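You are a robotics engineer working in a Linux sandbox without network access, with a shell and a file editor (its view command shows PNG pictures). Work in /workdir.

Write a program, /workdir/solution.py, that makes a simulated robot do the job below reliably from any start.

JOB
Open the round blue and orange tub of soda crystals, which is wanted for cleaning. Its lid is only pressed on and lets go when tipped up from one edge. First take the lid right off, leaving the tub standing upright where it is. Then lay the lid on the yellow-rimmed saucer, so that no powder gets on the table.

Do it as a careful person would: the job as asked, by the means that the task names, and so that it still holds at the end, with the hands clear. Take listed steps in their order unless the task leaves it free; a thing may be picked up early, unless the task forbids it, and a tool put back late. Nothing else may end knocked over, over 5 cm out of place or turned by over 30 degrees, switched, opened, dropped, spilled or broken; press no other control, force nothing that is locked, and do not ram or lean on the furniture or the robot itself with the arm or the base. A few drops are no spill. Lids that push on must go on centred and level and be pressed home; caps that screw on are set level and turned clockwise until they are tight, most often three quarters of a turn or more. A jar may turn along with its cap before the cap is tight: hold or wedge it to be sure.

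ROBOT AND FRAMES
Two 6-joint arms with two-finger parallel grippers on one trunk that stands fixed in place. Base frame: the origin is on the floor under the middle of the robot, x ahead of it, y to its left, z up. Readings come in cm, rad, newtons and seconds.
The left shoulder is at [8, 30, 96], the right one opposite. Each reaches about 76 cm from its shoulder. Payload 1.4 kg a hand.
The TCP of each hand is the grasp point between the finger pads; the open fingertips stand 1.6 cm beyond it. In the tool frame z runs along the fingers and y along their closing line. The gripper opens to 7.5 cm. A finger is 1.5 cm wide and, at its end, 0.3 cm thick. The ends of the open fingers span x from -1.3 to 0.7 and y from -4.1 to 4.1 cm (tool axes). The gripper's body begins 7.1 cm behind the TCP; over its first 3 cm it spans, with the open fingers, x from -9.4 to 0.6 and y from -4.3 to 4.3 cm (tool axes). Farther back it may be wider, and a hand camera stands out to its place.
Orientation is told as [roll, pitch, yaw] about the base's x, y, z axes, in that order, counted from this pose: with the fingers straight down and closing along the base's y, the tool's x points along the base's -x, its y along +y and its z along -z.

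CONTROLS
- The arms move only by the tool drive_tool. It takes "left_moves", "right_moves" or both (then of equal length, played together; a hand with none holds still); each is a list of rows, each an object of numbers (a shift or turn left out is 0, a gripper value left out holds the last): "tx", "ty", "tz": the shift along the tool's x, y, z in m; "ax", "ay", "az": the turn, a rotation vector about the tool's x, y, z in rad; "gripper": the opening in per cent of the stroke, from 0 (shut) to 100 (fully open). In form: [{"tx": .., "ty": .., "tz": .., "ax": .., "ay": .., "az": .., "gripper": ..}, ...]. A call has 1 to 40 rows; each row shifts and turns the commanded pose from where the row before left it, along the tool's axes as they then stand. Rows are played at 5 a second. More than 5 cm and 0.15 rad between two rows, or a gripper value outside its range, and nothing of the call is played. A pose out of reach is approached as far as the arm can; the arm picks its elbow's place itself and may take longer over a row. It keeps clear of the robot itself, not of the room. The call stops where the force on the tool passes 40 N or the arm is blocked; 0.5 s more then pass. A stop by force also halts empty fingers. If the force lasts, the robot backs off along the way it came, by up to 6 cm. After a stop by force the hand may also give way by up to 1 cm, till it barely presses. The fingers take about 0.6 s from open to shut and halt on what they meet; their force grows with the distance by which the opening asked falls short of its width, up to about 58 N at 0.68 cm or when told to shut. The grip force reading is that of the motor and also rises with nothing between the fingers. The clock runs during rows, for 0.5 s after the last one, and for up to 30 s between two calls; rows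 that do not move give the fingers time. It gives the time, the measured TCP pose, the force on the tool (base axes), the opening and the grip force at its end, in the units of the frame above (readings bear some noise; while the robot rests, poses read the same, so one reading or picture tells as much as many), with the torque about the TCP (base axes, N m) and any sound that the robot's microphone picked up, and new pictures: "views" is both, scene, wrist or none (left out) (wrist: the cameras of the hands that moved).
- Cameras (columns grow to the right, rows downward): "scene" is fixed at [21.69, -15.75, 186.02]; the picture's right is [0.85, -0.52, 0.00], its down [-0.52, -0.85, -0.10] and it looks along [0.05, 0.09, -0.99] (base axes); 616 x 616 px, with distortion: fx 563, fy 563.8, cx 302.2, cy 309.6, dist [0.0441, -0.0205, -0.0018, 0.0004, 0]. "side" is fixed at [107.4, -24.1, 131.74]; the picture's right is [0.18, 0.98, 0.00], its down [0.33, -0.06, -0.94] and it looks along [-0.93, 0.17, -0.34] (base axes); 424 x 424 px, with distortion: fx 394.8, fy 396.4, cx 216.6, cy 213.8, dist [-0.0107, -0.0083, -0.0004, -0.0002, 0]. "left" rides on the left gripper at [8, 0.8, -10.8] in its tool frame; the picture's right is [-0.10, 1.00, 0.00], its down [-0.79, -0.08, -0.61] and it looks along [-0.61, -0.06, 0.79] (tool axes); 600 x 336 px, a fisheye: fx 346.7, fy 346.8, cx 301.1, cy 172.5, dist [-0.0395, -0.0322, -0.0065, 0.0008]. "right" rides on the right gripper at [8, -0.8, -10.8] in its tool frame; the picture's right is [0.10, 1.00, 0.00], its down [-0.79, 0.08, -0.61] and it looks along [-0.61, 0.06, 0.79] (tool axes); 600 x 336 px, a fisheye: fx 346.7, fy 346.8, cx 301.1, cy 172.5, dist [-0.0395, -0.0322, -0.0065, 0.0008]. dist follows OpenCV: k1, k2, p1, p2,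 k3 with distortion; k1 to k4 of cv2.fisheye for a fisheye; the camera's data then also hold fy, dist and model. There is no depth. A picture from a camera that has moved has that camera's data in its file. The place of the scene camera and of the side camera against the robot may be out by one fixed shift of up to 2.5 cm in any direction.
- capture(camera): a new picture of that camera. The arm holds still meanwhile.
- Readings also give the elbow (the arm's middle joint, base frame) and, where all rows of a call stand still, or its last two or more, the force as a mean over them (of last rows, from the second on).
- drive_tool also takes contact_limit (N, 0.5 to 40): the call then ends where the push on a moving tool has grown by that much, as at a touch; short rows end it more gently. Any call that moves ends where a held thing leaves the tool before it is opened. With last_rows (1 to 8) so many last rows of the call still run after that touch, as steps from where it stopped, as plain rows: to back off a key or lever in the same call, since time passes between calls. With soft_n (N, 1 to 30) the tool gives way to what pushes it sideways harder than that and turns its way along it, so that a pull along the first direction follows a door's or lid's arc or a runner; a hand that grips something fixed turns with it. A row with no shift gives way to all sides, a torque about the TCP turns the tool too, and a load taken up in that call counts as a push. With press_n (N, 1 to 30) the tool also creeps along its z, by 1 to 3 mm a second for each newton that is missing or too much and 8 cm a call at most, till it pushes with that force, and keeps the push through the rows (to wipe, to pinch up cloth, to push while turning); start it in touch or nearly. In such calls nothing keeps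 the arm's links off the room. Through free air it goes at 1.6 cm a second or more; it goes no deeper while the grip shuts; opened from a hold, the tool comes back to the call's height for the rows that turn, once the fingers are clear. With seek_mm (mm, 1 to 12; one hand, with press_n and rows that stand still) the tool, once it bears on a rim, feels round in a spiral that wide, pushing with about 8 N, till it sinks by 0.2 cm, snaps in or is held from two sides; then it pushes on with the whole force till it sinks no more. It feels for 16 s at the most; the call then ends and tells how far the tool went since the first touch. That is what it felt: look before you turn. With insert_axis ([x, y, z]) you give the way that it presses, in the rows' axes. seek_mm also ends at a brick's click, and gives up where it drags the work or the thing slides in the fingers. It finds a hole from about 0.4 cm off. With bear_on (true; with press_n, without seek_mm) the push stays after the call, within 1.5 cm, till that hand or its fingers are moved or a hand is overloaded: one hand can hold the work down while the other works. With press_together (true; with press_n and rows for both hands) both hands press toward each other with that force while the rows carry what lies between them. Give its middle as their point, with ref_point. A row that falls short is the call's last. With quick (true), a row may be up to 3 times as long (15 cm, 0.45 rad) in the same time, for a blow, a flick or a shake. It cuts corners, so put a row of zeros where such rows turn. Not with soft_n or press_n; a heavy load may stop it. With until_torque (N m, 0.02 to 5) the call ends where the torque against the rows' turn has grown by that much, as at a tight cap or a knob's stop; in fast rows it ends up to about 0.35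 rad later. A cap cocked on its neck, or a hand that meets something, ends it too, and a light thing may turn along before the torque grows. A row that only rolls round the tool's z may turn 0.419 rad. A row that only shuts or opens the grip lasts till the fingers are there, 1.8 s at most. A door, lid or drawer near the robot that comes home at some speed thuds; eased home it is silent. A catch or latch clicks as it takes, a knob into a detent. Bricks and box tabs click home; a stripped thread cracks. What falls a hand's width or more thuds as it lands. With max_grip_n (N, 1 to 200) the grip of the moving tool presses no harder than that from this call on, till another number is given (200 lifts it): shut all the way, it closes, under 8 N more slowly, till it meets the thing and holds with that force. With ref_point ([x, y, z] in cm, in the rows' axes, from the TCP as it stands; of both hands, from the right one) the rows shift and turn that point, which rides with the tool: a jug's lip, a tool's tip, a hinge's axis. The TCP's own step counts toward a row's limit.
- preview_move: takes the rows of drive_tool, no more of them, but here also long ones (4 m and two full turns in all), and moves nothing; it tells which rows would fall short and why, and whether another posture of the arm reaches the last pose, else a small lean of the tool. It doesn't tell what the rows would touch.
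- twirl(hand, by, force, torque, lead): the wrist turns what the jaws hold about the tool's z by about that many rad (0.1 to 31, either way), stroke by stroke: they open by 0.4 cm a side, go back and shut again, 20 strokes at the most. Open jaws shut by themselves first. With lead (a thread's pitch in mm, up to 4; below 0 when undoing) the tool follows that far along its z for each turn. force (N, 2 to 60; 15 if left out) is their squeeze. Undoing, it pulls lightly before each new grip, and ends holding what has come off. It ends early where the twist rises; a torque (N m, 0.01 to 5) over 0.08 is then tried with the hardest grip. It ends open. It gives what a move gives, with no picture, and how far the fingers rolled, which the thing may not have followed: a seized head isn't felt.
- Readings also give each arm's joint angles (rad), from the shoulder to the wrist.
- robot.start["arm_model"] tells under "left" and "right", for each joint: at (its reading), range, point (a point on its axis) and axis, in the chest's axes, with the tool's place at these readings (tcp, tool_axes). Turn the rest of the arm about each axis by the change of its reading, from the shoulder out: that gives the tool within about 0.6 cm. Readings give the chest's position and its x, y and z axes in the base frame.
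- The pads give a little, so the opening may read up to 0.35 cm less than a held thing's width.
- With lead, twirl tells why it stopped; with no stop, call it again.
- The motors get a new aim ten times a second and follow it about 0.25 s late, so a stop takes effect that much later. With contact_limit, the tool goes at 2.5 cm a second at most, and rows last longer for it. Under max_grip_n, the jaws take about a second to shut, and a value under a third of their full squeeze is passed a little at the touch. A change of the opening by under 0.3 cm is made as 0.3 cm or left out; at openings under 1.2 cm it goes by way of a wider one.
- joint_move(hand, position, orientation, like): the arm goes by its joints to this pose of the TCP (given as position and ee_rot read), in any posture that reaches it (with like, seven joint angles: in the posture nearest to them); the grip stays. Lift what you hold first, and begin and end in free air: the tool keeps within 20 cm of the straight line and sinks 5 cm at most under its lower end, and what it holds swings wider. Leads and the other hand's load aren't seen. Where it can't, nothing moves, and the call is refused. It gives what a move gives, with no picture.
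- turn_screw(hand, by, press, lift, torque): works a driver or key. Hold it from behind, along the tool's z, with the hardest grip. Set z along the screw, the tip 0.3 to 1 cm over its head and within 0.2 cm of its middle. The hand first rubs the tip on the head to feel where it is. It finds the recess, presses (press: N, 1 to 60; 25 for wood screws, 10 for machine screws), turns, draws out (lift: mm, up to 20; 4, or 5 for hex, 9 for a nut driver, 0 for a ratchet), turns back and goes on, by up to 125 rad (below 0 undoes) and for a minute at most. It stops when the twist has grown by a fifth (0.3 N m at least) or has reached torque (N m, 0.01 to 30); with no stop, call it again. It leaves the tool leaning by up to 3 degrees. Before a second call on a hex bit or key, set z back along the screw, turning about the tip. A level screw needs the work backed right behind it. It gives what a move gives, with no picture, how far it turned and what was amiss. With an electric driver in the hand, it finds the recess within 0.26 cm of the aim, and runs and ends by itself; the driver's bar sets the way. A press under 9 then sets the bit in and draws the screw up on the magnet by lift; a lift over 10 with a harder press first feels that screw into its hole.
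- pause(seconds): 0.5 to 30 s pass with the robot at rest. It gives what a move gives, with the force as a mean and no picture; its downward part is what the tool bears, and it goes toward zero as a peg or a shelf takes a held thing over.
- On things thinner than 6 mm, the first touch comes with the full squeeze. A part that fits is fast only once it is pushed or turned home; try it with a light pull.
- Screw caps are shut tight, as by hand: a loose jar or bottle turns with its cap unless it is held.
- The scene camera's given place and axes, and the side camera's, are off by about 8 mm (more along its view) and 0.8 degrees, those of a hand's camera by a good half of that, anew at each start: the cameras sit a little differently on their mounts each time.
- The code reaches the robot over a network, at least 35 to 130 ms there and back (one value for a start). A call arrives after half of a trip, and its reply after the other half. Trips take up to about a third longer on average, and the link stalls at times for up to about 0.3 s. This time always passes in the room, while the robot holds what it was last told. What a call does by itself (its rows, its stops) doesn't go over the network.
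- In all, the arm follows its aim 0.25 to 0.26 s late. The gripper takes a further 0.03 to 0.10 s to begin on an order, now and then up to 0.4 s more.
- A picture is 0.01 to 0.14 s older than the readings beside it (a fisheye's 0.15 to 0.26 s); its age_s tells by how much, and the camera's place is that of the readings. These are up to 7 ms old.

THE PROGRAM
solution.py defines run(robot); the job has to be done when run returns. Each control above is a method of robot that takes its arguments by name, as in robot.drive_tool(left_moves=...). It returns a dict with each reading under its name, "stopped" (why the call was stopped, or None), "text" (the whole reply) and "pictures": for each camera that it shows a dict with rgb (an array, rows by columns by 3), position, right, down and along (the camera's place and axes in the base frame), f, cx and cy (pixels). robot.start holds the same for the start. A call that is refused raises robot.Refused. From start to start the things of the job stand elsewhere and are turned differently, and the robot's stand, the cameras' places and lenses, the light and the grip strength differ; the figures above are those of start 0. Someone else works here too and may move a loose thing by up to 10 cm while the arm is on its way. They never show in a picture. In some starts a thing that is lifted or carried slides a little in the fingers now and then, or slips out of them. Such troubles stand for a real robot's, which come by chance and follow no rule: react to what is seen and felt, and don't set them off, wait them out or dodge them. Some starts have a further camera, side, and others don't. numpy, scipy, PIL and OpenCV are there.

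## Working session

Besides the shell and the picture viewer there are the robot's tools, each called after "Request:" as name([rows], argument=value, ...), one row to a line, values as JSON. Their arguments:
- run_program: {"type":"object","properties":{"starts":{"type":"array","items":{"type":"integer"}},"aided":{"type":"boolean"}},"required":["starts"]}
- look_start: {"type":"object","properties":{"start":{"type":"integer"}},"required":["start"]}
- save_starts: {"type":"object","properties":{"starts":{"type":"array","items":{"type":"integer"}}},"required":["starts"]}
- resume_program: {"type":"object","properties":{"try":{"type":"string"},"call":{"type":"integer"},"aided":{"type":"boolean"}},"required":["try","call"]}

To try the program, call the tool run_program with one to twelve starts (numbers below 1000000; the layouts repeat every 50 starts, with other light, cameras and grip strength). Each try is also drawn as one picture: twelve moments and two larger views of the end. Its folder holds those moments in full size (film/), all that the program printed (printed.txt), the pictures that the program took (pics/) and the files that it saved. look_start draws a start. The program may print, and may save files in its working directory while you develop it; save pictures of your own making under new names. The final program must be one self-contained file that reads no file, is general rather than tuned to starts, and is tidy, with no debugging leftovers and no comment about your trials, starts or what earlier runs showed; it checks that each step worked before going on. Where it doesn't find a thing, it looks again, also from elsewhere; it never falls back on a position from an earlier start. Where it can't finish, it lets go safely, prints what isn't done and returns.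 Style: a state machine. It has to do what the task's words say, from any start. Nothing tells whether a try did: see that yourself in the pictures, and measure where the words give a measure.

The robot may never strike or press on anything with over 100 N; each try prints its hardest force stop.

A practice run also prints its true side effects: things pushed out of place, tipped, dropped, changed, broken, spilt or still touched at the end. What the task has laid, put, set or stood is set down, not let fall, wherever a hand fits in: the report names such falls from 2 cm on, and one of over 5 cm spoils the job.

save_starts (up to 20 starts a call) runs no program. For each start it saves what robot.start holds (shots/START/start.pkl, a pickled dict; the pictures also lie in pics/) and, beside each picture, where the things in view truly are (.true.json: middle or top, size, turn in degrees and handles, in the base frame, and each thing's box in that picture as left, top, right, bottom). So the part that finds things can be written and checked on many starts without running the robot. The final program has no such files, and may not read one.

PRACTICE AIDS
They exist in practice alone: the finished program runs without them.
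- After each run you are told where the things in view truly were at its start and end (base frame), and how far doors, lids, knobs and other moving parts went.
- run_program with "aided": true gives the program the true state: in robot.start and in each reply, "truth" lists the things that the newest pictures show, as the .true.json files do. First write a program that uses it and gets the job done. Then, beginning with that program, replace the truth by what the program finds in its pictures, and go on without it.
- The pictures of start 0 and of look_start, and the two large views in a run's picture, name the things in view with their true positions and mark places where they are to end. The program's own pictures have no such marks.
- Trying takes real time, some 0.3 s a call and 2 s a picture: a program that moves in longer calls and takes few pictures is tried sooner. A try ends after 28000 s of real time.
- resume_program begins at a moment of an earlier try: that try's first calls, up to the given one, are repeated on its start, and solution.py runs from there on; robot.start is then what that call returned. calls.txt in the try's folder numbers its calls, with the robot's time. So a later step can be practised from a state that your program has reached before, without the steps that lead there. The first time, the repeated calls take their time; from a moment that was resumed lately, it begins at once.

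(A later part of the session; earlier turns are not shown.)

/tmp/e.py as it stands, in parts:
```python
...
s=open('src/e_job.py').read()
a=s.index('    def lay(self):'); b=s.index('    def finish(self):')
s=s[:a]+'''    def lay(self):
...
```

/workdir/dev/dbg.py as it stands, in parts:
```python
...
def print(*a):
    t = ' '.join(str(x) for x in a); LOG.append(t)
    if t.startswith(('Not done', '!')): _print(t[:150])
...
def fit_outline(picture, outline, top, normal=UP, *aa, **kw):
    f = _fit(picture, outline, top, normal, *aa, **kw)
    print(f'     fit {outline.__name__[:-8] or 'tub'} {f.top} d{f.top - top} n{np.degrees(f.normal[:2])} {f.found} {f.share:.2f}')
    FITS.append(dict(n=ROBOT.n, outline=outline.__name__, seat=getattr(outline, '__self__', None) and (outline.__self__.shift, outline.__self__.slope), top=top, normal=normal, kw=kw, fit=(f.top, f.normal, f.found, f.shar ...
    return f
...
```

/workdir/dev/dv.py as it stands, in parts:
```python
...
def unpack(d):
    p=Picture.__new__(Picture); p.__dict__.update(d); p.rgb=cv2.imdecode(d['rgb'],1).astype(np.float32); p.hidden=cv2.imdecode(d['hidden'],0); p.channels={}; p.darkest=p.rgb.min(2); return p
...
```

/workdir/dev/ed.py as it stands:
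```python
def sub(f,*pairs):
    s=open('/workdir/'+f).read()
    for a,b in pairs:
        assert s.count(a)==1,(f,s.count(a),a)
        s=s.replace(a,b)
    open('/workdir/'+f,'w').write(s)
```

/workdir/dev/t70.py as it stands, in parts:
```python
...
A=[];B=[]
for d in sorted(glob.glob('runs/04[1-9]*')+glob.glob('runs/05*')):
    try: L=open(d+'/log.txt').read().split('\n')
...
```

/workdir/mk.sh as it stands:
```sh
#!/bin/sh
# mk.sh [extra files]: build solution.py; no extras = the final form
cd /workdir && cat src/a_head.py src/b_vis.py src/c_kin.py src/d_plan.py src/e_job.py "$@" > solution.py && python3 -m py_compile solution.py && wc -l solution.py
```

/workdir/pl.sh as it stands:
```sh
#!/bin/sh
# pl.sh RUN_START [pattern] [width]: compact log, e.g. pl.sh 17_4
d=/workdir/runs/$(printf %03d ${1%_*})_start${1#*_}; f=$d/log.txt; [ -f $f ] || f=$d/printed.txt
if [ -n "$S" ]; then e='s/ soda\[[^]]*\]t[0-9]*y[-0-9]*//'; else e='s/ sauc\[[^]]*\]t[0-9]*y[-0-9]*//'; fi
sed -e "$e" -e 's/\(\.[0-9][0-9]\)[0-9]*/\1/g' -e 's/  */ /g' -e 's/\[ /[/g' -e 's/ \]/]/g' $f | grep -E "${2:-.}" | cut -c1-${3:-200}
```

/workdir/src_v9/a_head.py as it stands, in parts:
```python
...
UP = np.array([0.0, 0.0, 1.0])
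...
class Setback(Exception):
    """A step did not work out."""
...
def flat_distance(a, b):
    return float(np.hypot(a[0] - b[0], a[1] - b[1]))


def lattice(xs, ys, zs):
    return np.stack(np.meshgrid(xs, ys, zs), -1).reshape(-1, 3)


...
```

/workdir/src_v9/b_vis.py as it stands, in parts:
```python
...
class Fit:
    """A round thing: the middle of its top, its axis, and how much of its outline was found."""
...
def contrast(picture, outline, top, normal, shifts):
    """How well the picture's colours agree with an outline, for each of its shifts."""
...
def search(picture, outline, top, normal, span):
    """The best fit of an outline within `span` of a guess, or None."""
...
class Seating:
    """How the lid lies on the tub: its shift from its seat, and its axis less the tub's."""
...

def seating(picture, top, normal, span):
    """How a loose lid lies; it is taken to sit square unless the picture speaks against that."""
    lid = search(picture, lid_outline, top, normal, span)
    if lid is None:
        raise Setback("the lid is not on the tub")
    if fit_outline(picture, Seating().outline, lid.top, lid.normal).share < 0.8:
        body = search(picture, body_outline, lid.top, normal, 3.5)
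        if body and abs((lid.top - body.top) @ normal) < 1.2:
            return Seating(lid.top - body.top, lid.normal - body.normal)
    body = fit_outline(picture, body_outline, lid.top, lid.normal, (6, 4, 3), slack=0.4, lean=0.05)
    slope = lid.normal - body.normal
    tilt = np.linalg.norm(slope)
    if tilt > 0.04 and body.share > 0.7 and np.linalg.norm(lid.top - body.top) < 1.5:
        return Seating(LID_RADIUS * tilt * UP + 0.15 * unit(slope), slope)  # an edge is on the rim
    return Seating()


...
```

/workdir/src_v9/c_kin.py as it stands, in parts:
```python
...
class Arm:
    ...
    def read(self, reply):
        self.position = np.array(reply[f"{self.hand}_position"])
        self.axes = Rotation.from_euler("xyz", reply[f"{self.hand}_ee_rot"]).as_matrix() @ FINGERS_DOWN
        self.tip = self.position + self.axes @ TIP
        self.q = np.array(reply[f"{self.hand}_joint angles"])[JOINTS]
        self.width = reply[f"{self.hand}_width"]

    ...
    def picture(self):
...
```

```bash
cd /workdir && ./pl.sh 50_278 . 190 | sed -n '/put_back/,$p' | head -90
```

```text
put_back
 #89 t137 | r [43.07 -19.39 99.4] e[0.23 0.03 1.2] w0.76 F[0 0 5] m0.22 soda[44.6,-15.3,94.0]t0y-159 lid[42.5,-17.2,100.1]t4y-158
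recover
 #90 t138 | r [43.14 -19.39 100.05] e[0.31 0.02 1.81] w2.90 F[0 0 6] m0.21 soda[44.6,-15.3,94.0]t0y-159 lid[42.5,-17.2,99.9]t3y-158
 #91 t139 | r [43.15 -19.25 100.02] e[0.21 -0. 2.63] w2.88 F[1 0 6] m0.22 soda[44.6,-15.3,94.0]t0y-159 lid[42.5,-17.2,99.9]t3y-158
 #92 t140 | r [43.18 -19.44 100.01] e[0.16 0.1 2.68] w2.88 F[0 1 8] m0.22 soda[44.6,-15.3,94.0]t0y-159 lid[42.5,-17.2,99.9]t3y-158
 #93 t141 | r [43.13 -19.28 100.01] e[0.18 -0.04 2.69] w2.88 F[0 -1 8] m0.22 soda[44.6,-15.3,94.0]t0y-159 lid[42.5,-17.2,99.9]t3y-158
 #94 t142 | r [43.17 -19.34 100.02] e[0.15 0.12 2.69] w2.88 F[-1 0 8] m0.22 soda[44.6,-15.3,94.0]t0y-159 lid[42.5,-17.2,99.9]t3y-158
 #95 t144 | r [39.51 -23.75 98.31] e[0.22 0.06 -0.07] w2.94 F[2 0 -2] m0.07 soda[44.4,-15.6,94.0]t0y-159 lid[41.3,-19.3,99.3]t11y-163
survey
 #96 t149 | l [33.96 29.88 106.9] e[0.16 -0.09 -0.12] w0.46 F[0 1 1] m0.19 | r [28.64 -46.24 107.03] e[0.21 0.18 0.02] w2.94 F[-2 2 -3] m0.18 soda[44.4,-15.6,94.0]t0y-159 lid[41.3,-19.3,99.3
 #99 cap scene soda[44.4,-15.6,94.0]t0y-159 lid[41.3,-19.3,99.3]t11y-163
 discs [(array([36.8, 7.2]), 6.75, 1.36, 11), (array([42.2, -18.5]), 6.0, 1.13, 45)]
sight_lid
 PLAN [41.66 -18.2 96.47] [39.38 7.92 87.27] left in -82 hd -82 dip 2 s-1.00 off[0. 0. 4.11]
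 #100 t156 | l [37.14 -3.86 114.29] e[0.16 0.13 0.39] w7.50 F[2 1 2] m0.35 soda[44.4,-15.6,94.0]t0y-159 lid[41.3,-19.3,99.3]t11y-163
 #101 cap left soda[44.4,-15.6,94.0]t0y-159 lid[41.3,-19.3,99.3]t11y-163
 fit lid [40.66 -19.84 100.41] d[0.63 -0.53 -0.86] n[-9.7 -6.61] 217 0.99
 fit tub [40.75 -19.96 100.35] d[0.08 -0.13 -0.06] n[-9.8 -6.48] 224 0.75
 fit body [45.35 -17.22 98.46] d[2.11 -1.8 -3.22] n[-2.47 3.5] 72 0.88
 fit body [40.46 -20. 100.39] d[-0.21 -0.17 -0.02] n[-7.88 -6.31] 10 0.14
 seating [0. 0. 0.] [0. 0. 0.]
 fit tub [46.52 -17.67 96.91] d[1.45 -0.75 -2.3] n[0.32 8.52] 96 0.28
 fit tub [40.74 -19.95 100.36] d[0.71 -0.65 -0.92] n[-9.78 -6.48] 225 0.76
 fit tub [44.81 -16.53 103.81] d[0.3 -0.1 -0.01] n[0.85 -1.57] 81 0.23
 fit tub [43.42 -15.33 100.98] d[-0.3 0.14 0.14] n[-4.03 3.78] 114 0.36
 locate [38.48 -21.45 101.84]
 PLAN [41.66 -18.2 96.47] [39.38 7.92 87.27] left in -90 hd -90 dip 2 s-1.00 off[-3.17 -3.25 5.37]
 #102 t162 | l [35.64 -6.56 115.25] e[-0.06 0.19 0.1] w2.97 F[-4 3 -2] m0.32 soda[44.4,-15.6,94.0]t0y-159 lid[41.3,-19.3,99.3]t11y-163
 #103 cap left soda[44.4,-15.6,94.0]t0y-159 lid[41.3,-19.3,99.3]t11y-163
 fit lid [40.86 -20.07 100.79] d[-0.33 0.45 0.21] n[-9.3 -6.01] 276 1.00
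 fit tub [40.87 -20.09 100.78] d[0.01 -0.02 -0.01] n[-9.3 -5.95] 282 0.79
 fit body [45.67 -17.41 98.4] d[3.05 -1.32 -3.88] n[-2.65 5.53] 71 0.88
 fit body [40.84 -20.17 100.81] d[-0.02 -0.1 0.02] n[-8.16 -5.69] 9 0.11
 seating [0. 0. 0.] [0. 0. 0.]
 fit tub [40.87 -20.09 100.78] d[-0.32 0.42 0.2] n[-9.31 -5.95] 282 0.79
 fit tub [40.86 -20.09 100.78] d[0.67 -1.49 -0.85] n[-9.3 -5.96] 282 0.79
 fit tub [39.71 -16.71 102.89] d[-0.28 -0.26 -0.1] n[-11.32 -9.7] 162 0.46
 fit tub [40.87 -20.09 100.78] d[2.69 -2.93 -1.8] n[-9.31 -5.95] 282 0.79
 locate [38.58 -21.56 101.6]
 #104 t168 | l [38.75 -13.52 101.95] e[-0.05 0.28 0.74] w2.94 F[-4 5 2] m0.39 soda[44.4,-15.6,94.0]t0y-158 lid[41.3,-19.4,99.3]t11y-162
pinch
 #105 cap left soda[44.4,-15.6,94.0]t0y-158 lid[41.3,-19.4,99.3]t11y-162
 fit tub [41.09 -25.08 100.37] d[2.38 -3.61 -0.38] n[-8.21 -7.07] 52 0.37
 fit tub [40.65 -20.33 100.72] d[0.1 -0.54 -0.38] n[-8.84 -7.27] 55 0.35
 fit tub [41.58 -24.65 100.39] d[0.93 -2.33 -0.3] n[-8.92 -7.51] 54 0.31
 fit tub [41.17 -27.26 100.07] d[3.62 -5.03 -0.08] n[-8.24 -6.52] 41 0.28
 locate None
! pinch: the tub and its lid are not where they were
recover
 #106 t170 | l [38.75 -13.52 101.96] e[-0.05 0.28 0.75] w2.97 F[-4 3 1] m0.39 soda[44.4,-15.6,94.0]t0y-158 lid[41.3,-19.4,99.3]t11y-162
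 #107 t171 | l [38.85 -13.52 101.91] e[0.01 0.04 1.77] w2.94 F[-2 2 3] m0.39 soda[44.4,-15.6,94.0]t0y-158 lid[41.3,-19.5,99.3]t11y-162
 #108 t172 | l [38.81 -13.57 101.88] e[0.13 0.04 2.26] w2.94 F[-2 2 4] m0.39 soda[44.4,-15.6,94.0]t0y-158 lid[41.3,-19.5,99.3]t11y-162
 #109 t173 | l [38.81 -13.56 101.87] e[0.1 -0.04 2.39] w2.94 F[-2 1 4] m0.39 soda[44.4,-15.6,94.0]t0y-158 lid[41.3,-19.5,99.3]t11y-162
 #110 t174 | l [38.77 -13.6 101.85] e[0.14 -0.06 2.45] w2.94 F[-1 1 4] m0.39 soda[44.4,-15.6,94.0]t0y-158 lid[41.3,-19.6,99.3]t11y-162
 #111 t176 | l [38.52 -10.56 100.63] e[0.21 -0.27 -0.38] w2.97 F[6 -4 -2] m0.35 soda[44.4,-15.6,94.0]t0y-158 lid[41.3,-19.5,99.3]t13y-163
survey
 #112 t180 | l [33.96 29.85 106.62] e[0.17 -0.12 -0.4] w2.97 F[0 0 -2] m0.19 | r [28.57 -46.35 107.03] e[0.14 0.07 0.02] w2.94 F[0 0 0] m0.18 soda[44.4,-15.6,94.0]t0y-158 lid[41.3,-19.5,99.3
 #115 cap scene soda[44.4,-15.6,94.0]t0y-158 lid[41.3,-19.5,99.3]t13y-163
 discs [(array([36.8, 7.2]), 6.75, 1.35, 11), (array([42.2, -18.5]), 6.12, 1.1, 55)]
sight_lid
 PLAN [41.66 -18.2 96.47] [39.38 7.92 87.27] left in -75 hd -75 dip 2 s-1.00 off[-3.08 -3.36 5.13]
 #116 t187 | l [34.06 -11.73 111.57] e[0.13 0.2 0.47] w7.50 F[3 -2 2] m0.64 soda[44.4,-15.6,94.0]t0y-158 lid[41.3,-19.5,99.3]t13y-163
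 #117 cap left soda[44.4,-15.6,94.0]t0y-158 lid[41.3,-19.5,99.3]t13y-163
 fit lid [40.82 -20.2 100.88] d[-0.21 0.3 0.25] n[-9.4 -8.21] 274 1.00
 fit tub [40.82 -20.2 100.87] d[0.01 -0.01 -0.] n[-9.41 -8.19] 286 0.81
 fit body [40.84 -20.28 100.95] d[0.02 -0.08 0.07] n[-9.92 -7.88] 10 0.13
 seating [0. 0. 0.] [0. 0. 0.]
 fit tub [40.82 -20.2 100.87] d[-0.2 0.29 0.25] n[-9.41 -8.19] 286 0.81
 locate [39.09 -21.71 101.22]
 PLAN [41.66 -18.2 96.47] [39.38 7.92 87.27] left in -75 hd -75 dip 2 s-1.00 off[-2.57 -3.52 4.75]
 #118 t190 | l [34.32 -11.86 110.8] e[-0.12 0.23 0.07] w3.06 F[-3 3 -2] m0.64 soda[44.4,-15.6,94.0]t0y-158 lid[41.3,-19.5,99.3]t13y-163
 #119 cap left soda[44.4,-15.6,94.0]t0y-158 lid[41.3,-19.5,99.3]t13y-163
 fit lid [40.92 -20.19 100.96] d[0.05 -0.44 -0.23] n[-9.41 -8.12] 276 1.00
 fit tub [40.93 -20.2 100.95] d[0.01 -0.01 -0.01] n[-9.44 -8.09] 286 0.81
 fit body [40.99 -20.21 101.08] d[0.07 -0.03 0.12] n[-10.03 -7.42] 14 0.18
 seating [0. 0. 0.] [0. 0. 0.]
 fit tub [40.93 -20.2 100.96] d[0.06 -0.45 -0.23] n[-9.43 -8.09] 286 0.81
 locate [39.33 -21.57 101.27]
 #120 t194 | l [37.2 -13.69 100.56] e[-0.25 0.05 -0.08] w3.06 F[1 0 -1] m0.63 soda[44.4,-15.6,94.0]t0y-158 lid[41.3,-19.5,99.3]t13y-163
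pinch
 #121 cap left soda[44.4,-15.6,94.0]t0y-158 lid[41.3,-19.5,99.3]t13y-163
 fit tub [38.32 -20.01 100.67] d[-0.95 1.6 0.17] n[-10.04 -7.67] 60 0.43
 fit tub [40.67 -19.61 101.06] d[0.08 -0.08 0.02] n[-9.32 -8.24] 89 0.49
 fit tub [42.68 -23.53 101.14] d[1.65 -1.35 0.09] n[-10.08 -8.14] 52 0.27
 fit tub [38.41 -20.07 100.64] d[0.13 -0.33 0.07] n[-10. -7.97] 57 0.44
 locate None
! pinch: the tub and its lid are not where they were
recover
 #122 t197 | l [37.26 -13.66 100.55] e[-0.2 0.08 -0.09] w3.06 F[-3 2 0] m0.63 soda[44.4,-15.6,94.0]t0y-158 lid[41.3,-19.5,99.3]t13y-163
```

```bash
cd /workdir && cat dev/t69.py; cat dev/ed.py; ls dev | tr '\n' ' '; grep -h "PLAN" runs/04[5-9]_*/log.txt | grep -o 'off\[[^]]*\]' | sed 's/off\[//; s/\]//' | awk '{d=sqrt($1*$1+$2*$2); if(d>0) print d}' | sort -n | awk '{a[NR]=$1} END{print NR, a[int(NR*0.5)], a[int(NR*0.9)], a[int(NR*0.99)], a[NR]}'
```

```text
exec(open('/workdir/dev/dv.py').read())
from multiprocessing import Pool
def one(d):
    try: F=pickle.load(open(d+'/fits.pkl','rb'))
    except Exception: return []
    out=[]; seen=set()
    for f in F:
        if f['outline']!='lid_outline' or f['n'] in seen or f['fit'][3]<0.65: continue
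        seen.add(f['n']); p=unpack(f['pic']); top,n=f['fit'][:2]
        b=fit_outline(p,body_outline,top,f['normal'])
        b2=fit_outline(p,body_outline,top,n,reach=(6,4,3),slack=0.4,lean=0.05)
        r=fit_outline(p,Seating().outline,top,n)
        T=f['truth']; tr=(np.array(T['lid']['centre'])-T['soda crystals tub']['centre']-[0,0,5.3],T['lid']['tilt']) if 'lid' in T else (np.zeros(3),-1)
        def bs(top,n):
            x=fit_outline(p,body_outline,top,n,reach=(3,),slack=0.001,lean=0.0001); return x.share
        out.append((d[5:].replace('_start','_'),f['n'],tr,r.share,bs(r.top,r.normal),[(x.share,x.found,top-x.top,np.degrees(n-x.normal)[:2]) for x in (b,b2)]))
    return out
with Pool(2) as P: R=sum(P.map(one,sorted(glob.glob('runs/04[3-9]*')+glob.glob('runs/05*'))),[])
pickle.dump(R,open('dev/s69.pkl','wb'))
def sh(r): print(r[0],r[1],r[2][0].round(1),r[2][1],f'rigid{r[3]:.2f} body{r[4]:.2f}',*[f'| {s:.2f} {n} {d.round(1)} {a.round(1)}' for s,n,d,a in r[5]])
print(len(R))
for r in R:
    if r[2][1]>1: sh(r)
print()
S=[r for r in R if r[2][1]<=1]
for k in (0,1):
    print(np.percentile([np.linalg.norm(r[5][k][3]) for r in S],[50,80,90,95,100]),np.percentile([np.linalg.norm(r[5][k][2]) for r in S],[50,80,90,95,100]),np.percentile([r[5][k][2][2] for r in S],[0,5,50,95,100]))
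for r in sorted(S,key=lambda r:-np.linalg.norm(r[5][1][3]))[:8]: sh(r)
def sub(f,*pairs):
    s=open('/workdir/'+f).read()
    for a,b in pairs:
        assert s.count(a)==1,(f,s.count(a),a)
        s=s.replace(a,b)
    open('/workdir/'+f,'w').write(s)
dbg.py dv.py e1.py e2.py e3.py e4.py e5.py e6.py e7.py e8.py e9.py ed.py f_cap.py f_inj.py f_lad.py lib.py params.json s21.py s69.pkl show2.py show3.py stops.pkl t1.py t10.py t11.py t12.py t13.py t14.py t15.py t16.py t17.py t18.py t19.py t2.py t20.py t21.py t22.py t23.py t24.py t25.py t26.py t27.py t28.py t29.py t3.py t30.py t31.py t32.py t33.py t34.py t35.py t36.py t37.py t4.py t40.py t41.py t42.py t43.py t44.py t45.py t46.py t47.py t48.py t49.py t5.py t50.py t51.py t52.py t53.py t54.py t55.py t56.py t57.py t58.py t59.py t6.py t60.py t61.py t62.py t63.py t64.py t65.py t66.py t67.py t68.py t69.py t7.py t70.py t8.py t9.py vis.py x1.py x2.py x3.py x4.py x5.py x6.py x7.py 298 1.73003 3.1797 3.99372 4.49589
```

```bash
cd /workdir && grep -l "seating \[ *-\?[1-9]" runs/0[2-5]*/log.txt | tr '\n' ' '; echo
```

```text
runs/041_start16/log.txt runs/050_start131/log.txt runs/050_start278/log.txt runs/050_start279/log.txt 
```

```bash
cd /workdir && cat dev/dv.py && nproc && cat > dev/t71.py <<'EOF'
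exec(open('/workdir/dev/dv.py').read())
from multiprocessing import Pool
def one(d):
    try: F=pickle.load(open(d+'/fits.pkl','rb'))
    except Exception: return []
    out=[]; seen=set()
    for f in F:
        if f['outline']!='lid_outline' or f['n'] in seen or f['fit'][3]<0.65: continue
        seen.add(f['n']); p=unpack(f['pic']); top,n=f['fit'][:2]
        T=f['truth']
        if 'lid' not in T: continue
        tr=(np.array(T['lid']['centre'])-T['soda crystals tub']['centre']-[0,0,5.3],T['lid']['tilt'])
        b2=fit_outline(p,body_outline,top,n,reach=(6,4,3),slack=0.4,lean=0.05)
        line=np.arange(-5.7,5.71,0.3); sh=lattice(line,line,[-0.4]); sh=sh[np.hypot(sh[:,0],sh[:,1])<5.8]
        res=[]
        for nn in (UP,):
            u=top+sh[contrast(p,body_outline,top,nn,sh).argmax()]
            res.append(fit_outline(p,body_outline,u,nn,slack=np.array([1,1,0.1])))
        out.append((d[5:].replace('_start','_'),f['n'],tr,[(x.share,x.found,top-x.top,np.degrees(n-x.normal)[:2]) for x in (b2,*res)]))
    return out
with Pool(2) as P: R=sum(P.map(one,sorted(glob.glob('runs/04[1-9]*')+glob.glob('runs/05*'))),[])
pickle.dump(R,open('dev/s71.pkl','wb'))
def sh(r): print(r[0],r[1],r[2][0].round(1),r[2][1],*[f'| {s:.2f} {n} {d.round(1)} {a.round(1)}' for s,n,d,a in r[3]])
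print(len(R))
off=lambda r: np.hypot(*r[2][0][:2])
for r in R:
    if off(r)>0.6: sh(r)
print()
S=[r for r in R if off(r)<=0.6]
print(np.percentile([r[3][0][0] for r in S],[0,1,2,5,10,50]))
for r in sorted(S,key=lambda r:r[3][0][0])[:10]: sh(r)
EOF
./mk.sh dev/dbg.py; time python3 dev/t71.py
```

```text
import pickle,json,time,glob,sys,os
for f in ('a_head','b_vis','c_kin'): exec(open(f'/workdir/src/{f}.py').read())
np.set_printoptions(precision=2,suppress=True,linewidth=170)
def load_pic(path):
    d=json.load(open(path[:-4]+'.json')); d['rgb']=cv2.imread(path)[:,:,::-1]; return d
def draw(p,outline,top,normal,scale=1.5,col=(0,255,0),im=None):
    if im is None:
        im=p.rgb[:,:,::-1].copy(); im[p.hidden>0]=im[p.hidden>0]*0.7+[60,0,60]
        im=cv2.resize(im.astype(np.uint8),None,fx=scale,fy=scale,interpolation=cv2.INTER_CUBIC)
    for pts,_,_,keep,_ in outline(p.position,top,normal):
        for u in p.project(pts[keep]): cv2.circle(im,tuple(np.round((u+.5)*scale-.5).astype(int)),1,col,-1)
    return im
def grid(ims,n,out='/workdir/v/a.png'):
    H=max(i.shape[0] for i in ims); W=max(i.shape[1] for i in ims)
    ims=[np.pad(i,((0,H-i.shape[0]),(0,W-i.shape[1]),(0,0))) for i in ims]
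    while len(ims)%n: ims.append(ims[0]*0)
    cv2.imwrite(out,np.vstack([np.hstack(ims[k:k+n]) for k in range(0,len(ims),n)]))

def unpack(d):
    p=Picture.__new__(Picture); p.__dict__.update(d); p.rgb=cv2.imdecode(d['rgb'],1).astype(np.float32); p.hidden=cv2.imdecode(d['hidden'],0); p.channels={}; p.darkest=p.rgb.min(2); return p
def load_fits(run):
    a,_,b=str(run).partition("_"); return pickle.load(open(glob.glob(f"/workdir/runs/{int(a):03d}_start{b or chr(42)}/fits.pkl")[0],"rb"))
2
1505 solution.py
183
041_16 97 [-2.2 -1.7  0.2] 8 | 0.54 43 [-0.3 -0.4 -1.2] [-1.4  0.7] | 0.60 49 [-2.8 -2.   0.3] [-8.7 -6.3]
041_16 99 [-2.2 -1.7  0.2] 8 | 0.49 38 [-3.9  0.2  5.6] [  0.4 -23.5] | 0.74 60 [-2.4 -1.5  0.3] [-6.1 -4.2]
041_16 113 [-2.3 -1.7  0.2] 8 | 0.67 54 [-2.6 -1.4  0.2] [-7.  -3.2] | 0.65 53 [-2.8 -1.3  0.4] [-8.3 -2.8]
041_16 115 [-2.3 -1.7  0.2] 8 | 0.71 58 [-2.2 -1.7 -0. ] [-7.9 -4.4] | 0.67 66 [-2.7 -1.9  0.3] [-9.1 -5.3]
050_131 76 [-2.7  0.9  0.2] 8 | 0.63 52 [-2.8  0.5  0.3] [-7.3  0.2] | 0.66 55 [-3.2  0.5  0.4] [-9.1  0.3]
050_131 78 [-2.7  0.9  0.2] 8 | 0.68 56 [-2.7  0.7  0.1] [-7.1  1. ] | 0.63 52 [-3.2  0.7  0.4] [-9.2  1.7]
050_132 77 [-0.7  2.8  0.2] 8 | 0.49 40 [0.1 0.7 1.5] [13.4 -8.9] | 0.77 63 [-3.2  4.3  3.4] [0.7 5.7]
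050_132 79 [-0.7  2.8  0.2] 8 | 0.00 0 [0. 0. 0.] [0. 0.] | 0.87 54 [-0.7  2.8  0.4] [-2.7  6.6]
050_132 81 [-0.7  2.8  0.2] 8 | 0.29 18 [0.2 1.3 0.2] [ 8.2 -1.9] | 0.81 47 [-0.7  2.8  0.4] [-1.6  6.8]
050_132 83 [-0.7  2.8  0.2] 8 | 0.84 59 [-0.5  2.9  0.2] [-1.6  7.4] | 0.83 59 [-0.7  2.9  0.4] [-2.5  7.2]
050_278 101 [-3.1 -3.7 -0. ] 11 | 0.14 10 [0.2 0.2 0. ] [-1.8 -0.3] | 0.88 72 [-4.7 -2.6  1.9] [ -7.3 -10. ]
050_278 103 [-3.1 -3.7 -0. ] 11 | 0.11 9 [ 0.   0.1 -0. ] [-1.1 -0.3] | 0.85 69 [-4.9 -2.6  2.5] [ -7.  -11.2]
050_278 117 [-3.1 -3.9 -0. ] 13 | 0.13 10 [-0.   0.1 -0.1] [ 0.5 -0.3] | 0.80 64 [-3.4 -4.   0.1] [ -8.3 -10.2]
050_278 119 [-3.1 -3.9 -0. ] 13 | 0.18 14 [-0.1  0.  -0.1] [ 0.6 -0.7] | 0.81 65 [-3.4 -4.   0. ] [ -8.1 -10.3]
050_278 129 [-3.1 -3.9 -0. ] 13 | 0.18 13 [0.1 0.  0.2] [-1.   0.2] | 0.74 61 [-3.7 -3.9  0.3] [-9.1 -9.8]
050_278 131 [-3.1 -3.9 -0. ] 13 | 0.15 12 [ 0.  -0.1  0.1] [-1.   0.1] | 0.79 65 [-3.5 -3.9  0.1] [-8.5 -9.6]
050_278 141 [-3.1 -3.9 -0. ] 13 | 0.13 11 [-0.4  0.  -0. ] [-0.2 -0.4] | 0.94 76 [-3.6 -3.8  0.4] [ -7.9 -10.2]
050_278 143 [-3.1 -3.9 -0. ] 13 | 0.16 13 [-1.1  0.1 -0. ] [-5. -0.] | 0.95 77 [-3.5 -3.8  0.4] [ -7.7 -10.5]
050_278 155 [-1.7 -3.   0.2] 9 | 0.16 13 [0.  0.1 0.1] [-0.7 -1.3] | 0.83 70 [-2.  -3.1  0.4] [-4.7 -7.5]
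050_278 157 [-1.7 -3.   0.2] 9 | 0.28 29 [-0.3 -0.6 -1.7] [-17.6  -6.1] | 0.69 56 [-2.  -3.2  0.4] [-4.1 -7.6]
050_278 159 [-1.7 -3.   0.2] 9 | 0.19 15 [0.1 0.2 0.2] [-0.5  1.7] | 0.77 62 [-1.9 -3.2  0.4] [-4.2 -8.1]
050_278 169 [-1.7 -3.   0.2] 9 | 0.24 25 [-0.1 -0.2 -0.9] [-11.4  -1.3] | 0.78 64 [-2.  -3.2  0.4] [-4.7 -7.8]
050_278 171 [-1.7 -3.   0.2] 9 | 0.17 14 [-0.  -0.1 -0. ] [-0.2 -0.4] | 0.78 63 [-1.9 -3.2  0.4] [-4.6 -7.7]
050_278 173 [-1.7 -3.   0.2] 9 | 0.16 13 [-0.1 -0.2 -0.1] [ 0.  -0.3] | 0.81 73 [-1.9 -3.1  0.4] [-4.6 -7.4]
050_278 175 [-1.7 -3.   0.2] 9 | 0.19 15 [-0.1 -0.1 -0.1] [-0.  -0.1] | 0.80 65 [-1.9 -3.2  0.4] [-4.3 -7.6]
050_279 76 [-0.9  3.2  0.2] 9 | 0.73 60 [-2.3  3.5  1.2] [-7.2  5.8] | 0.71 58 [-1.2  3.4  0.4] [-2.6  8.4]
050_279 78 [-0.9  3.2  0.2] 9 | 0.72 68 [-2.   3.7  1. ] [-5.2  7.2] | 0.71 63 [-1.2  3.3  0.4] [-2.6  7.7]

[0.55 0.56 0.59 0.65 0.7  0.85]
042_31 40 [ 0.   0.1 -0. ] 0 | 0.55 44 [-0.6 -0.1  0.5] [-1.9 -0.8] | 0.59 47 [-0.5 -0.1  0.4] [-2.2 -1. ]
042_103 108 [ 0.  0. -0.] 0 | 0.56 45 [-0.5  0.   0.5] [-1.9 -0.1] | 0.56 45 [-0.6  0.   0.4] [-2.4 -0.3]
048_103 70 [ 0.   0.1 -0. ] 0 | 0.56 45 [ 0.  -0.1 -0.1] [-0.8 -1.4] | 0.65 53 [-5.1 -1.2  6.1] [ 0.8 -1.1]
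042_26 39 [-0.1  0.  -0. ] 0 | 0.59 47 [-0.7  0.2  0.8] [-1.   1.4] | 0.59 47 [-0.6  0.2  0.6] [-1.2  1.3]
042_31 42 [ 0.   0.1 -0. ] 0 | 0.59 48 [-0.4 -0.1  0.4] [-1.3 -0.6] | 0.60 49 [-0.5 -0.1  0.4] [-1.9 -0.6]
048_103 68 [ 0.   0.1 -0. ] 0 | 0.59 48 [-0.1 -0.1  0.1] [-0.7 -1.3] | 0.63 52 [-4.9 -1.1  5.8] [ 1.6 -1.6]
042_103 106 [ 0.  0. -0.] 0 | 0.60 49 [-0.3  0.   0.3] [-1.1  0.2] | 0.60 49 [-0.5  0.   0.4] [-2.2 -0. ]
042_26 37 [-0.1  0.  -0. ] 0 | 0.64 49 [0.1 0.1 0.2] [-0.2  0.7] | 0.62 48 [-0.1  0.1  0.3] [-0.3  0.8]
049_226 40 [ 0.   0.1 -0. ] 0 | 0.65 53 [-0.5  0.1  0.4] [-1.4  0.2] | 0.65 53 [-0.6  0.1  0.4] [-2.   0.2]
046_104 40 [ 0.1  0.  -0. ] 0 | 0.68 54 [0.1 0.  0.1] [ 0.1 -0.4] | 0.69 55 [0.  0.  0.2] [ 0.3 -0.5]
real	0m24.215s
user	0m44.586s
sys	0m1.040s
```

```bash
cd /workdir && cp -r src src_v10 && python3 - <<'EOF'
exec(open('/workdir/dev/ed.py').read())
sub('src/b_vis.py',('''def seating(picture, top, normal, span):
    """How a loose lid lies; it is taken to sit square unless the picture speaks against that."""
    lid = search(picture, lid_outline, top, normal, span)
    if lid is None:
        raise Setback("the lid is not on the tub")
    if fit_outline(picture, Seating().outline, lid.top, lid.normal).share < 0.8:
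        body = search(picture, body_outline, lid.top, normal, 3.5)
        if body and abs((lid.top - body.top) @ normal) < 1.2:
            return Seating(lid.top - body.top, lid.normal - body.normal)
    body = fit_outline(picture, body_outline, lid.top, lid.normal, (6, 4, 3), slack=0.4, lean=0.05)
    slope = lid.normal - body.normal
''','''def body_near(picture, lid, normal):
    """The tub's body, wherever under this lid it stands."""
    line, eye, under = np.arange(-5.7, 5.8, 0.3), picture.position, lid.top - 0.3 * normal
    shifts = lattice(line, line, [0])
    shift = shifts[contrast(picture, body_outline, under, normal, shifts).argmax()]
    body = fit_outline(picture, body_outline, under + shift, normal)
    ray = body.top - eye  # its distance shows poorly, but its height is known
    body.top = eye + ray * ((under - eye) @ normal) / (ray @ normal)
    return body


def seating(picture, top, normal, span):
    """How a loose lid lies; it is taken to sit square unless the picture speaks against that."""
    lid = search(picture, lid_outline, top, normal, span)
    if lid is None:
        raise Setback("the lid is not on the tub")
    body = fit_outline(picture, body_outline, lid.top, lid.normal, (6, 4, 3), slack=0.4, lean=0.05)
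    if body.share < 0.75 or np.linalg.norm(lid.top - body.top) > 1.5:
        aside = body_near(picture, lid, normal)
        if aside.share > 0.55 and flat_distance(lid.top, aside.top) > 1.3:
            return Seating(lid.top - aside.top, lid.normal - aside.normal)
    slope = lid.normal - body.normal
'''))
EOF
cat > dev/t72.py <<'EOF'
exec(open('/workdir/dev/dv.py').read())
from multiprocessing import Pool
def one(d):
    try: F=pickle.load(open(d+'/fits.pkl','rb'))
    except Exception: return []
    out=[]; seen=set()
    for f in F:
        if f['outline']!='lid_outline' or f['n'] in seen or f['fit'][3]<0.65: continue
        seen.add(f['n']); p=unpack(f['pic']); top,n=f['fit'][:2]
        T=f['truth']
        tr=(np.array(T['lid']['centre'])-T['soda crystals tub']['centre']-[0,0,5.3],T['lid']['tilt']) if 'lid' in T else (np.zeros(3),-1)
        res=[]
        for nn in (UP,f['normal']):
            lid=Fit(top,n,0,0); b=body_near(p,lid,nn)
            try: s=seating(p,top,nn,8)
            except Setback: s=Seating((9,9,9))
            res.append((s.shift,np.degrees(s.slope[:2]),b.share,top-b.top))
        out.append((d[5:].replace('_start','_'),f['n'],tr,res))
    return out
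with Pool(2) as P: R=sum(P.map(one,sorted(glob.glob('runs/04[1-9]*')+glob.glob('runs/05*'))),[])
def sh(r): print(r[0],r[1],r[2][0].round(1),r[2][1],*[f'| {s.round(1)} {a.round(0)} ({sh:.2f} {d[:2].round(1)})' for s,a,sh,d in r[3]])
print(len(R))
off=lambda r: np.hypot(*r[2][0][:2])
for r in R:
    if off(r)>0.6 or any(np.hypot(*x[0][:2])>0.3 for x in r[3]): sh(r)
S=[r for r in R if off(r)<=0.6]
print(np.percentile([np.hypot(*x[3][:2]) for r in S for x in r[3] if x[2]>0.55],[50,90,95,99,100]))
EOF
time python3 dev/t72.py
```

```text
207
041_11 39 [ 0.   0.1 -0. ] 0 | [ 1.3 -0.8  0.3] [1. 0.] (0.77 [ 1.3 -0.8]) | [ 1.3 -0.9  0.2] [0. 0.] (0.77 [ 1.3 -0.9])
041_16 97 [-2.2 -1.7  0.2] 8 | [-2.8 -2.   0.3] [-9. -6.] (0.57 [-2.8 -2. ]) | [-2.3 -1.9  0.2] [-8. -7.] (0.60 [-2. -2.])
041_16 99 [-2.2 -1.7  0.2] 8 | [-2.5 -1.4  0.3] [-6. -4.] (0.74 [-2.5 -1.4]) | [-2.2 -1.8  0.1] [-6. -4.] (0.75 [-2.2 -1.8])
041_16 113 [-2.3 -1.7  0.2] 8 | [-2.6 -1.4  0.3] [-8. -2.] (0.66 [-2.6 -1.4]) | [-2.  -1.8  0.1] [-7. -2.] (0.70 [-2.  -1.8])
041_16 115 [-2.3 -1.7  0.2] 8 | [-3.  -1.9  0.3] [-9. -5.] (0.68 [-3.  -1.9]) | [ 1.5 -1.4  0.3] [-3. -3.] (0.65 [ 1.5 -1.4])
042_3 116 [ 0.  -0.1 -0. ] 0 | [ 1.  -5.6  0.3] [-6. 18.] (0.56 [ 1.  -5.6]) | [0. 0. 0.] [0. 0.] (0.46 [ 1.  -1.6])
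042_3 118 [ 0.  -0.1 -0. ] 0 | [0. 0. 0.] [0. 0.] (0.73 [0.  0.2]) | [ 1.4 -4.5  0.2] [ 1. -1.] (0.58 [ 1.4 -4.5])
043_30 40 [ 0.  0. -0.] 0 | [ 0.6 -2.   0.3] [-0. -2.] (0.83 [ 0.6 -2. ]) | [ 0.5 -1.5  0.3] [-2.  5.] (0.81 [ 0.5 -1.5])
046_1 41 [-0.1  0.1 -0. ] 0 | [0. 0. 0.] [0. 0.] (0.53 [-0.9  0.1]) | [2.3 1.6 0.6] [0. 1.] (0.72 [2.3 1.6])
046_108 36 [ 0.   0.1 -0. ] 0 | [2.6 1.2 0.3] [1. 1.] (0.75 [2.6 1.2]) | [2.6 1.2 0.3] [1. 1.] (0.75 [2.6 1.2])
047_207 38 [0. 0. 0.] -1 | [2.7 1.7 0.3] [-1.  0.] (0.71 [2.7 1.7]) | [2.4 1.6 0.5] [0. 1.] (0.70 [2.4 1.6])
048_103 68 [ 0.   0.1 -0. ] 0 | [ 4.3 -0.5  0.3] [ 0. -1.] (0.62 [ 4.3 -0.5]) | [ 4.6 -0.4  0. ] [-2. -0.] (0.66 [ 4.6 -0.4])
048_103 70 [ 0.   0.1 -0. ] 0 | [ 4.5 -0.3  0.3] [-3. -0.] (0.66 [ 4.5 -0.3]) | [ 4.6 -0.4  0.2] [-1. -1.] (0.63 [ 4.6 -0.3])
050_131 76 [-2.7  0.9  0.2] 8 | [-3.   0.5  0.3] [-9.  0.] (0.66 [-3.   0.6]) | [-2.7  0.7  0.2] [-7.  1.] (0.65 [-2.7  0.6])
050_131 78 [-2.7  0.9  0.2] 8 | [-3.   0.7  0.3] [-9.  2.] (0.63 [-3.   0.7]) | [-2.7  0.7  0.2] [-7.  1.] (0.65 [-2.7  0.7])
050_132 77 [-0.7  2.8  0.2] 8 | [1.4 0.7 0.3] [1. 6.] (0.77 [1.4 0.7]) | [1.5 0.6 0.3] [1. 6.] (0.77 [1.5 0.6])
050_132 79 [-0.7  2.8  0.2] 8 | [-0.7  2.9  0.3] [-2.  7.] (0.87 [-0.7  2.9]) | [ 0.2  2.9 -0.1] [-2.  7.] (0.87 [0.2 2.9])
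050_132 81 [-0.7  2.8  0.2] 8 | [-0.6  2.8  0.3] [-1.  7.] (0.81 [-0.6  2.8]) | [-0.8  2.9  0.4] [-2.  7.] (0.81 [-0.8  2.9])
050_132 83 [-0.7  2.8  0.2] 8 | [-0.5  2.9  0.3] [-2.  7.] (0.83 [-0.5  2.9]) | [ 0.3  3.  -0.1] [-2.  7.] (0.83 [0.3 3. ])
050_183 69 [ 0.  0. -0.] 0 | [2.9 0.8 0.3] [2. 0.] (0.63 [2.9 0.8]) | [0. 0. 0.] [0. 0.] (0.70 [-0.8 -0.3])
050_278 101 [-3.1 -3.7 -0. ] 11 | [-2.7 -5.4  0.3] [ -7. -10.] (0.88 [-2.7 -5.4]) | [-2.7 -5.4  0.3] [ -7. -10.] (0.88 [-2.6 -5.4])
050_278 103 [-3.1 -3.7 -0. ] 11 | [-2.5 -5.6  0.3] [ -7. -11.] (0.85 [-2.5 -5.6]) | [-1.4 -7.1 -0.7] [ -7. -12.] (0.88 [-1.4 -7.1])
050_278 117 [-3.1 -3.9 -0. ] 13 | [-4.  -3.6  0.3] [ -8. -10.] (0.80 [-4.  -3.6]) | [-2.1 -4.9 -0.6] [ -8. -11.] (0.80 [-2.1 -4.9])
050_278 119 [-3.1 -3.9 -0. ] 13 | [-4.1 -3.5  0.3] [ -8. -10.] (0.81 [-4.1 -3.5]) | [ 0.6 -7.8 -0.7] [  7. -25.] (0.59 [ 0.4 -7.7])
050_278 129 [-3.1 -3.9 -0. ] 13 | [-3.9 -3.8  0.3] [ -9. -10.] (0.77 [-3.9 -3.8]) | [-1.5 -4.8 -0.6] [ -8. -10.] (0.77 [-1.5 -4.8])
050_278 131 [-3.1 -3.9 -0. ] 13 | [-4.  -3.7  0.3] [ -8. -10.] (0.78 [-4.  -3.7]) | [-1.6 -4.7 -0.6] [ -8. -10.] (0.77 [-1.6 -4.7])
050_278 141 [-3.1 -3.9 -0. ] 13 | [-3.4 -4.1  0.3] [ -8. -10.] (0.93 [-3.4 -4.1]) | [-2.4 -6.1 -1. ] [ -8. -11.] (0.96 [-2.4 -6.1])
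050_278 143 [-3.1 -3.9 -0. ] 13 | [-3.4 -4.1  0.3] [ -8. -10.] (0.94 [-3.4 -4.1]) | [-2.5 -6.  -0.9] [ -7. -11.] (0.94 [-2.5 -6. ])
050_278 155 [-1.7 -3.   0.2] 9 | [-1.9 -3.1  0.3] [-5. -7.] (0.83 [-1.9 -3.1]) | [-0.3 -3.4 -0.2] [-4. -8.] (0.83 [-0.3 -3.4])
050_278 157 [-1.7 -3.   0.2] 9 | [-1.8 -3.1  0.3] [-2. -7.] (0.66 [-1.8 -3.1]) | [-2.1 -3.3  0.4] [-5. -8.] (0.63 [-2.  -3.1])
050_278 159 [-1.7 -3.   0.2] 9 | [-1.8 -3.2  0.3] [-4. -8.] (0.75 [-1.8 -3.2]) | [-2.1 -3.2  0.4] [-4. -8.] (0.77 [-2.1 -3.2])
050_278 169 [-1.7 -3.   0.2] 9 | [-1.8 -3.2  0.3] [-4. -8.] (0.83 [-1.8 -3.2]) | [-0.6 -3.1 -0.1] [-4. -7.] (0.83 [-0.6 -3.1])
050_278 171 [-1.7 -3.   0.2] 9 | [-1.8 -3.1  0.3] [-4. -8.] (0.78 [-1.8 -3.1]) | [-1.9 -3.1  0.4] [-4. -8.] (0.78 [-1.9 -3.1])
050_278 173 [-1.7 -3.   0.2] 9 | [-1.8 -3.1  0.3] [-4. -7.] (0.82 [-1.8 -3.1]) | [-0.6 -3.1 -0.1] [-4. -7.] (0.85 [-0.6 -3.1])
050_278 175 [-1.7 -3.   0.2] 9 | [-1.7 -3.2  0.3] [-4. -8.] (0.80 [-1.7 -3.2]) | [-1.9 -3.2  0.4] [-4. -8.] (0.81 [-1.9 -3.2])
050_279 76 [-0.9  3.2  0.2] 9 | [-0.9  3.3  0.3] [-2.  9.] (0.71 [-0.9  3.3]) | [-0.7  3.1  0.2] [-3.  9.] (0.71 [-0.7  3.1])
050_279 78 [-0.9  3.2  0.2] 9 | [-1.   3.2  0.3] [-3.  8.] (0.70 [-1.   3.2]) | [-0.8  3.   0.2] [-3.  8.] (0.73 [-0.8  3. ])
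[0.44 2.31 3.03 4.55 5.67]
real	2m3.781s
user	3m51.643s
sys	0m5.570s
```

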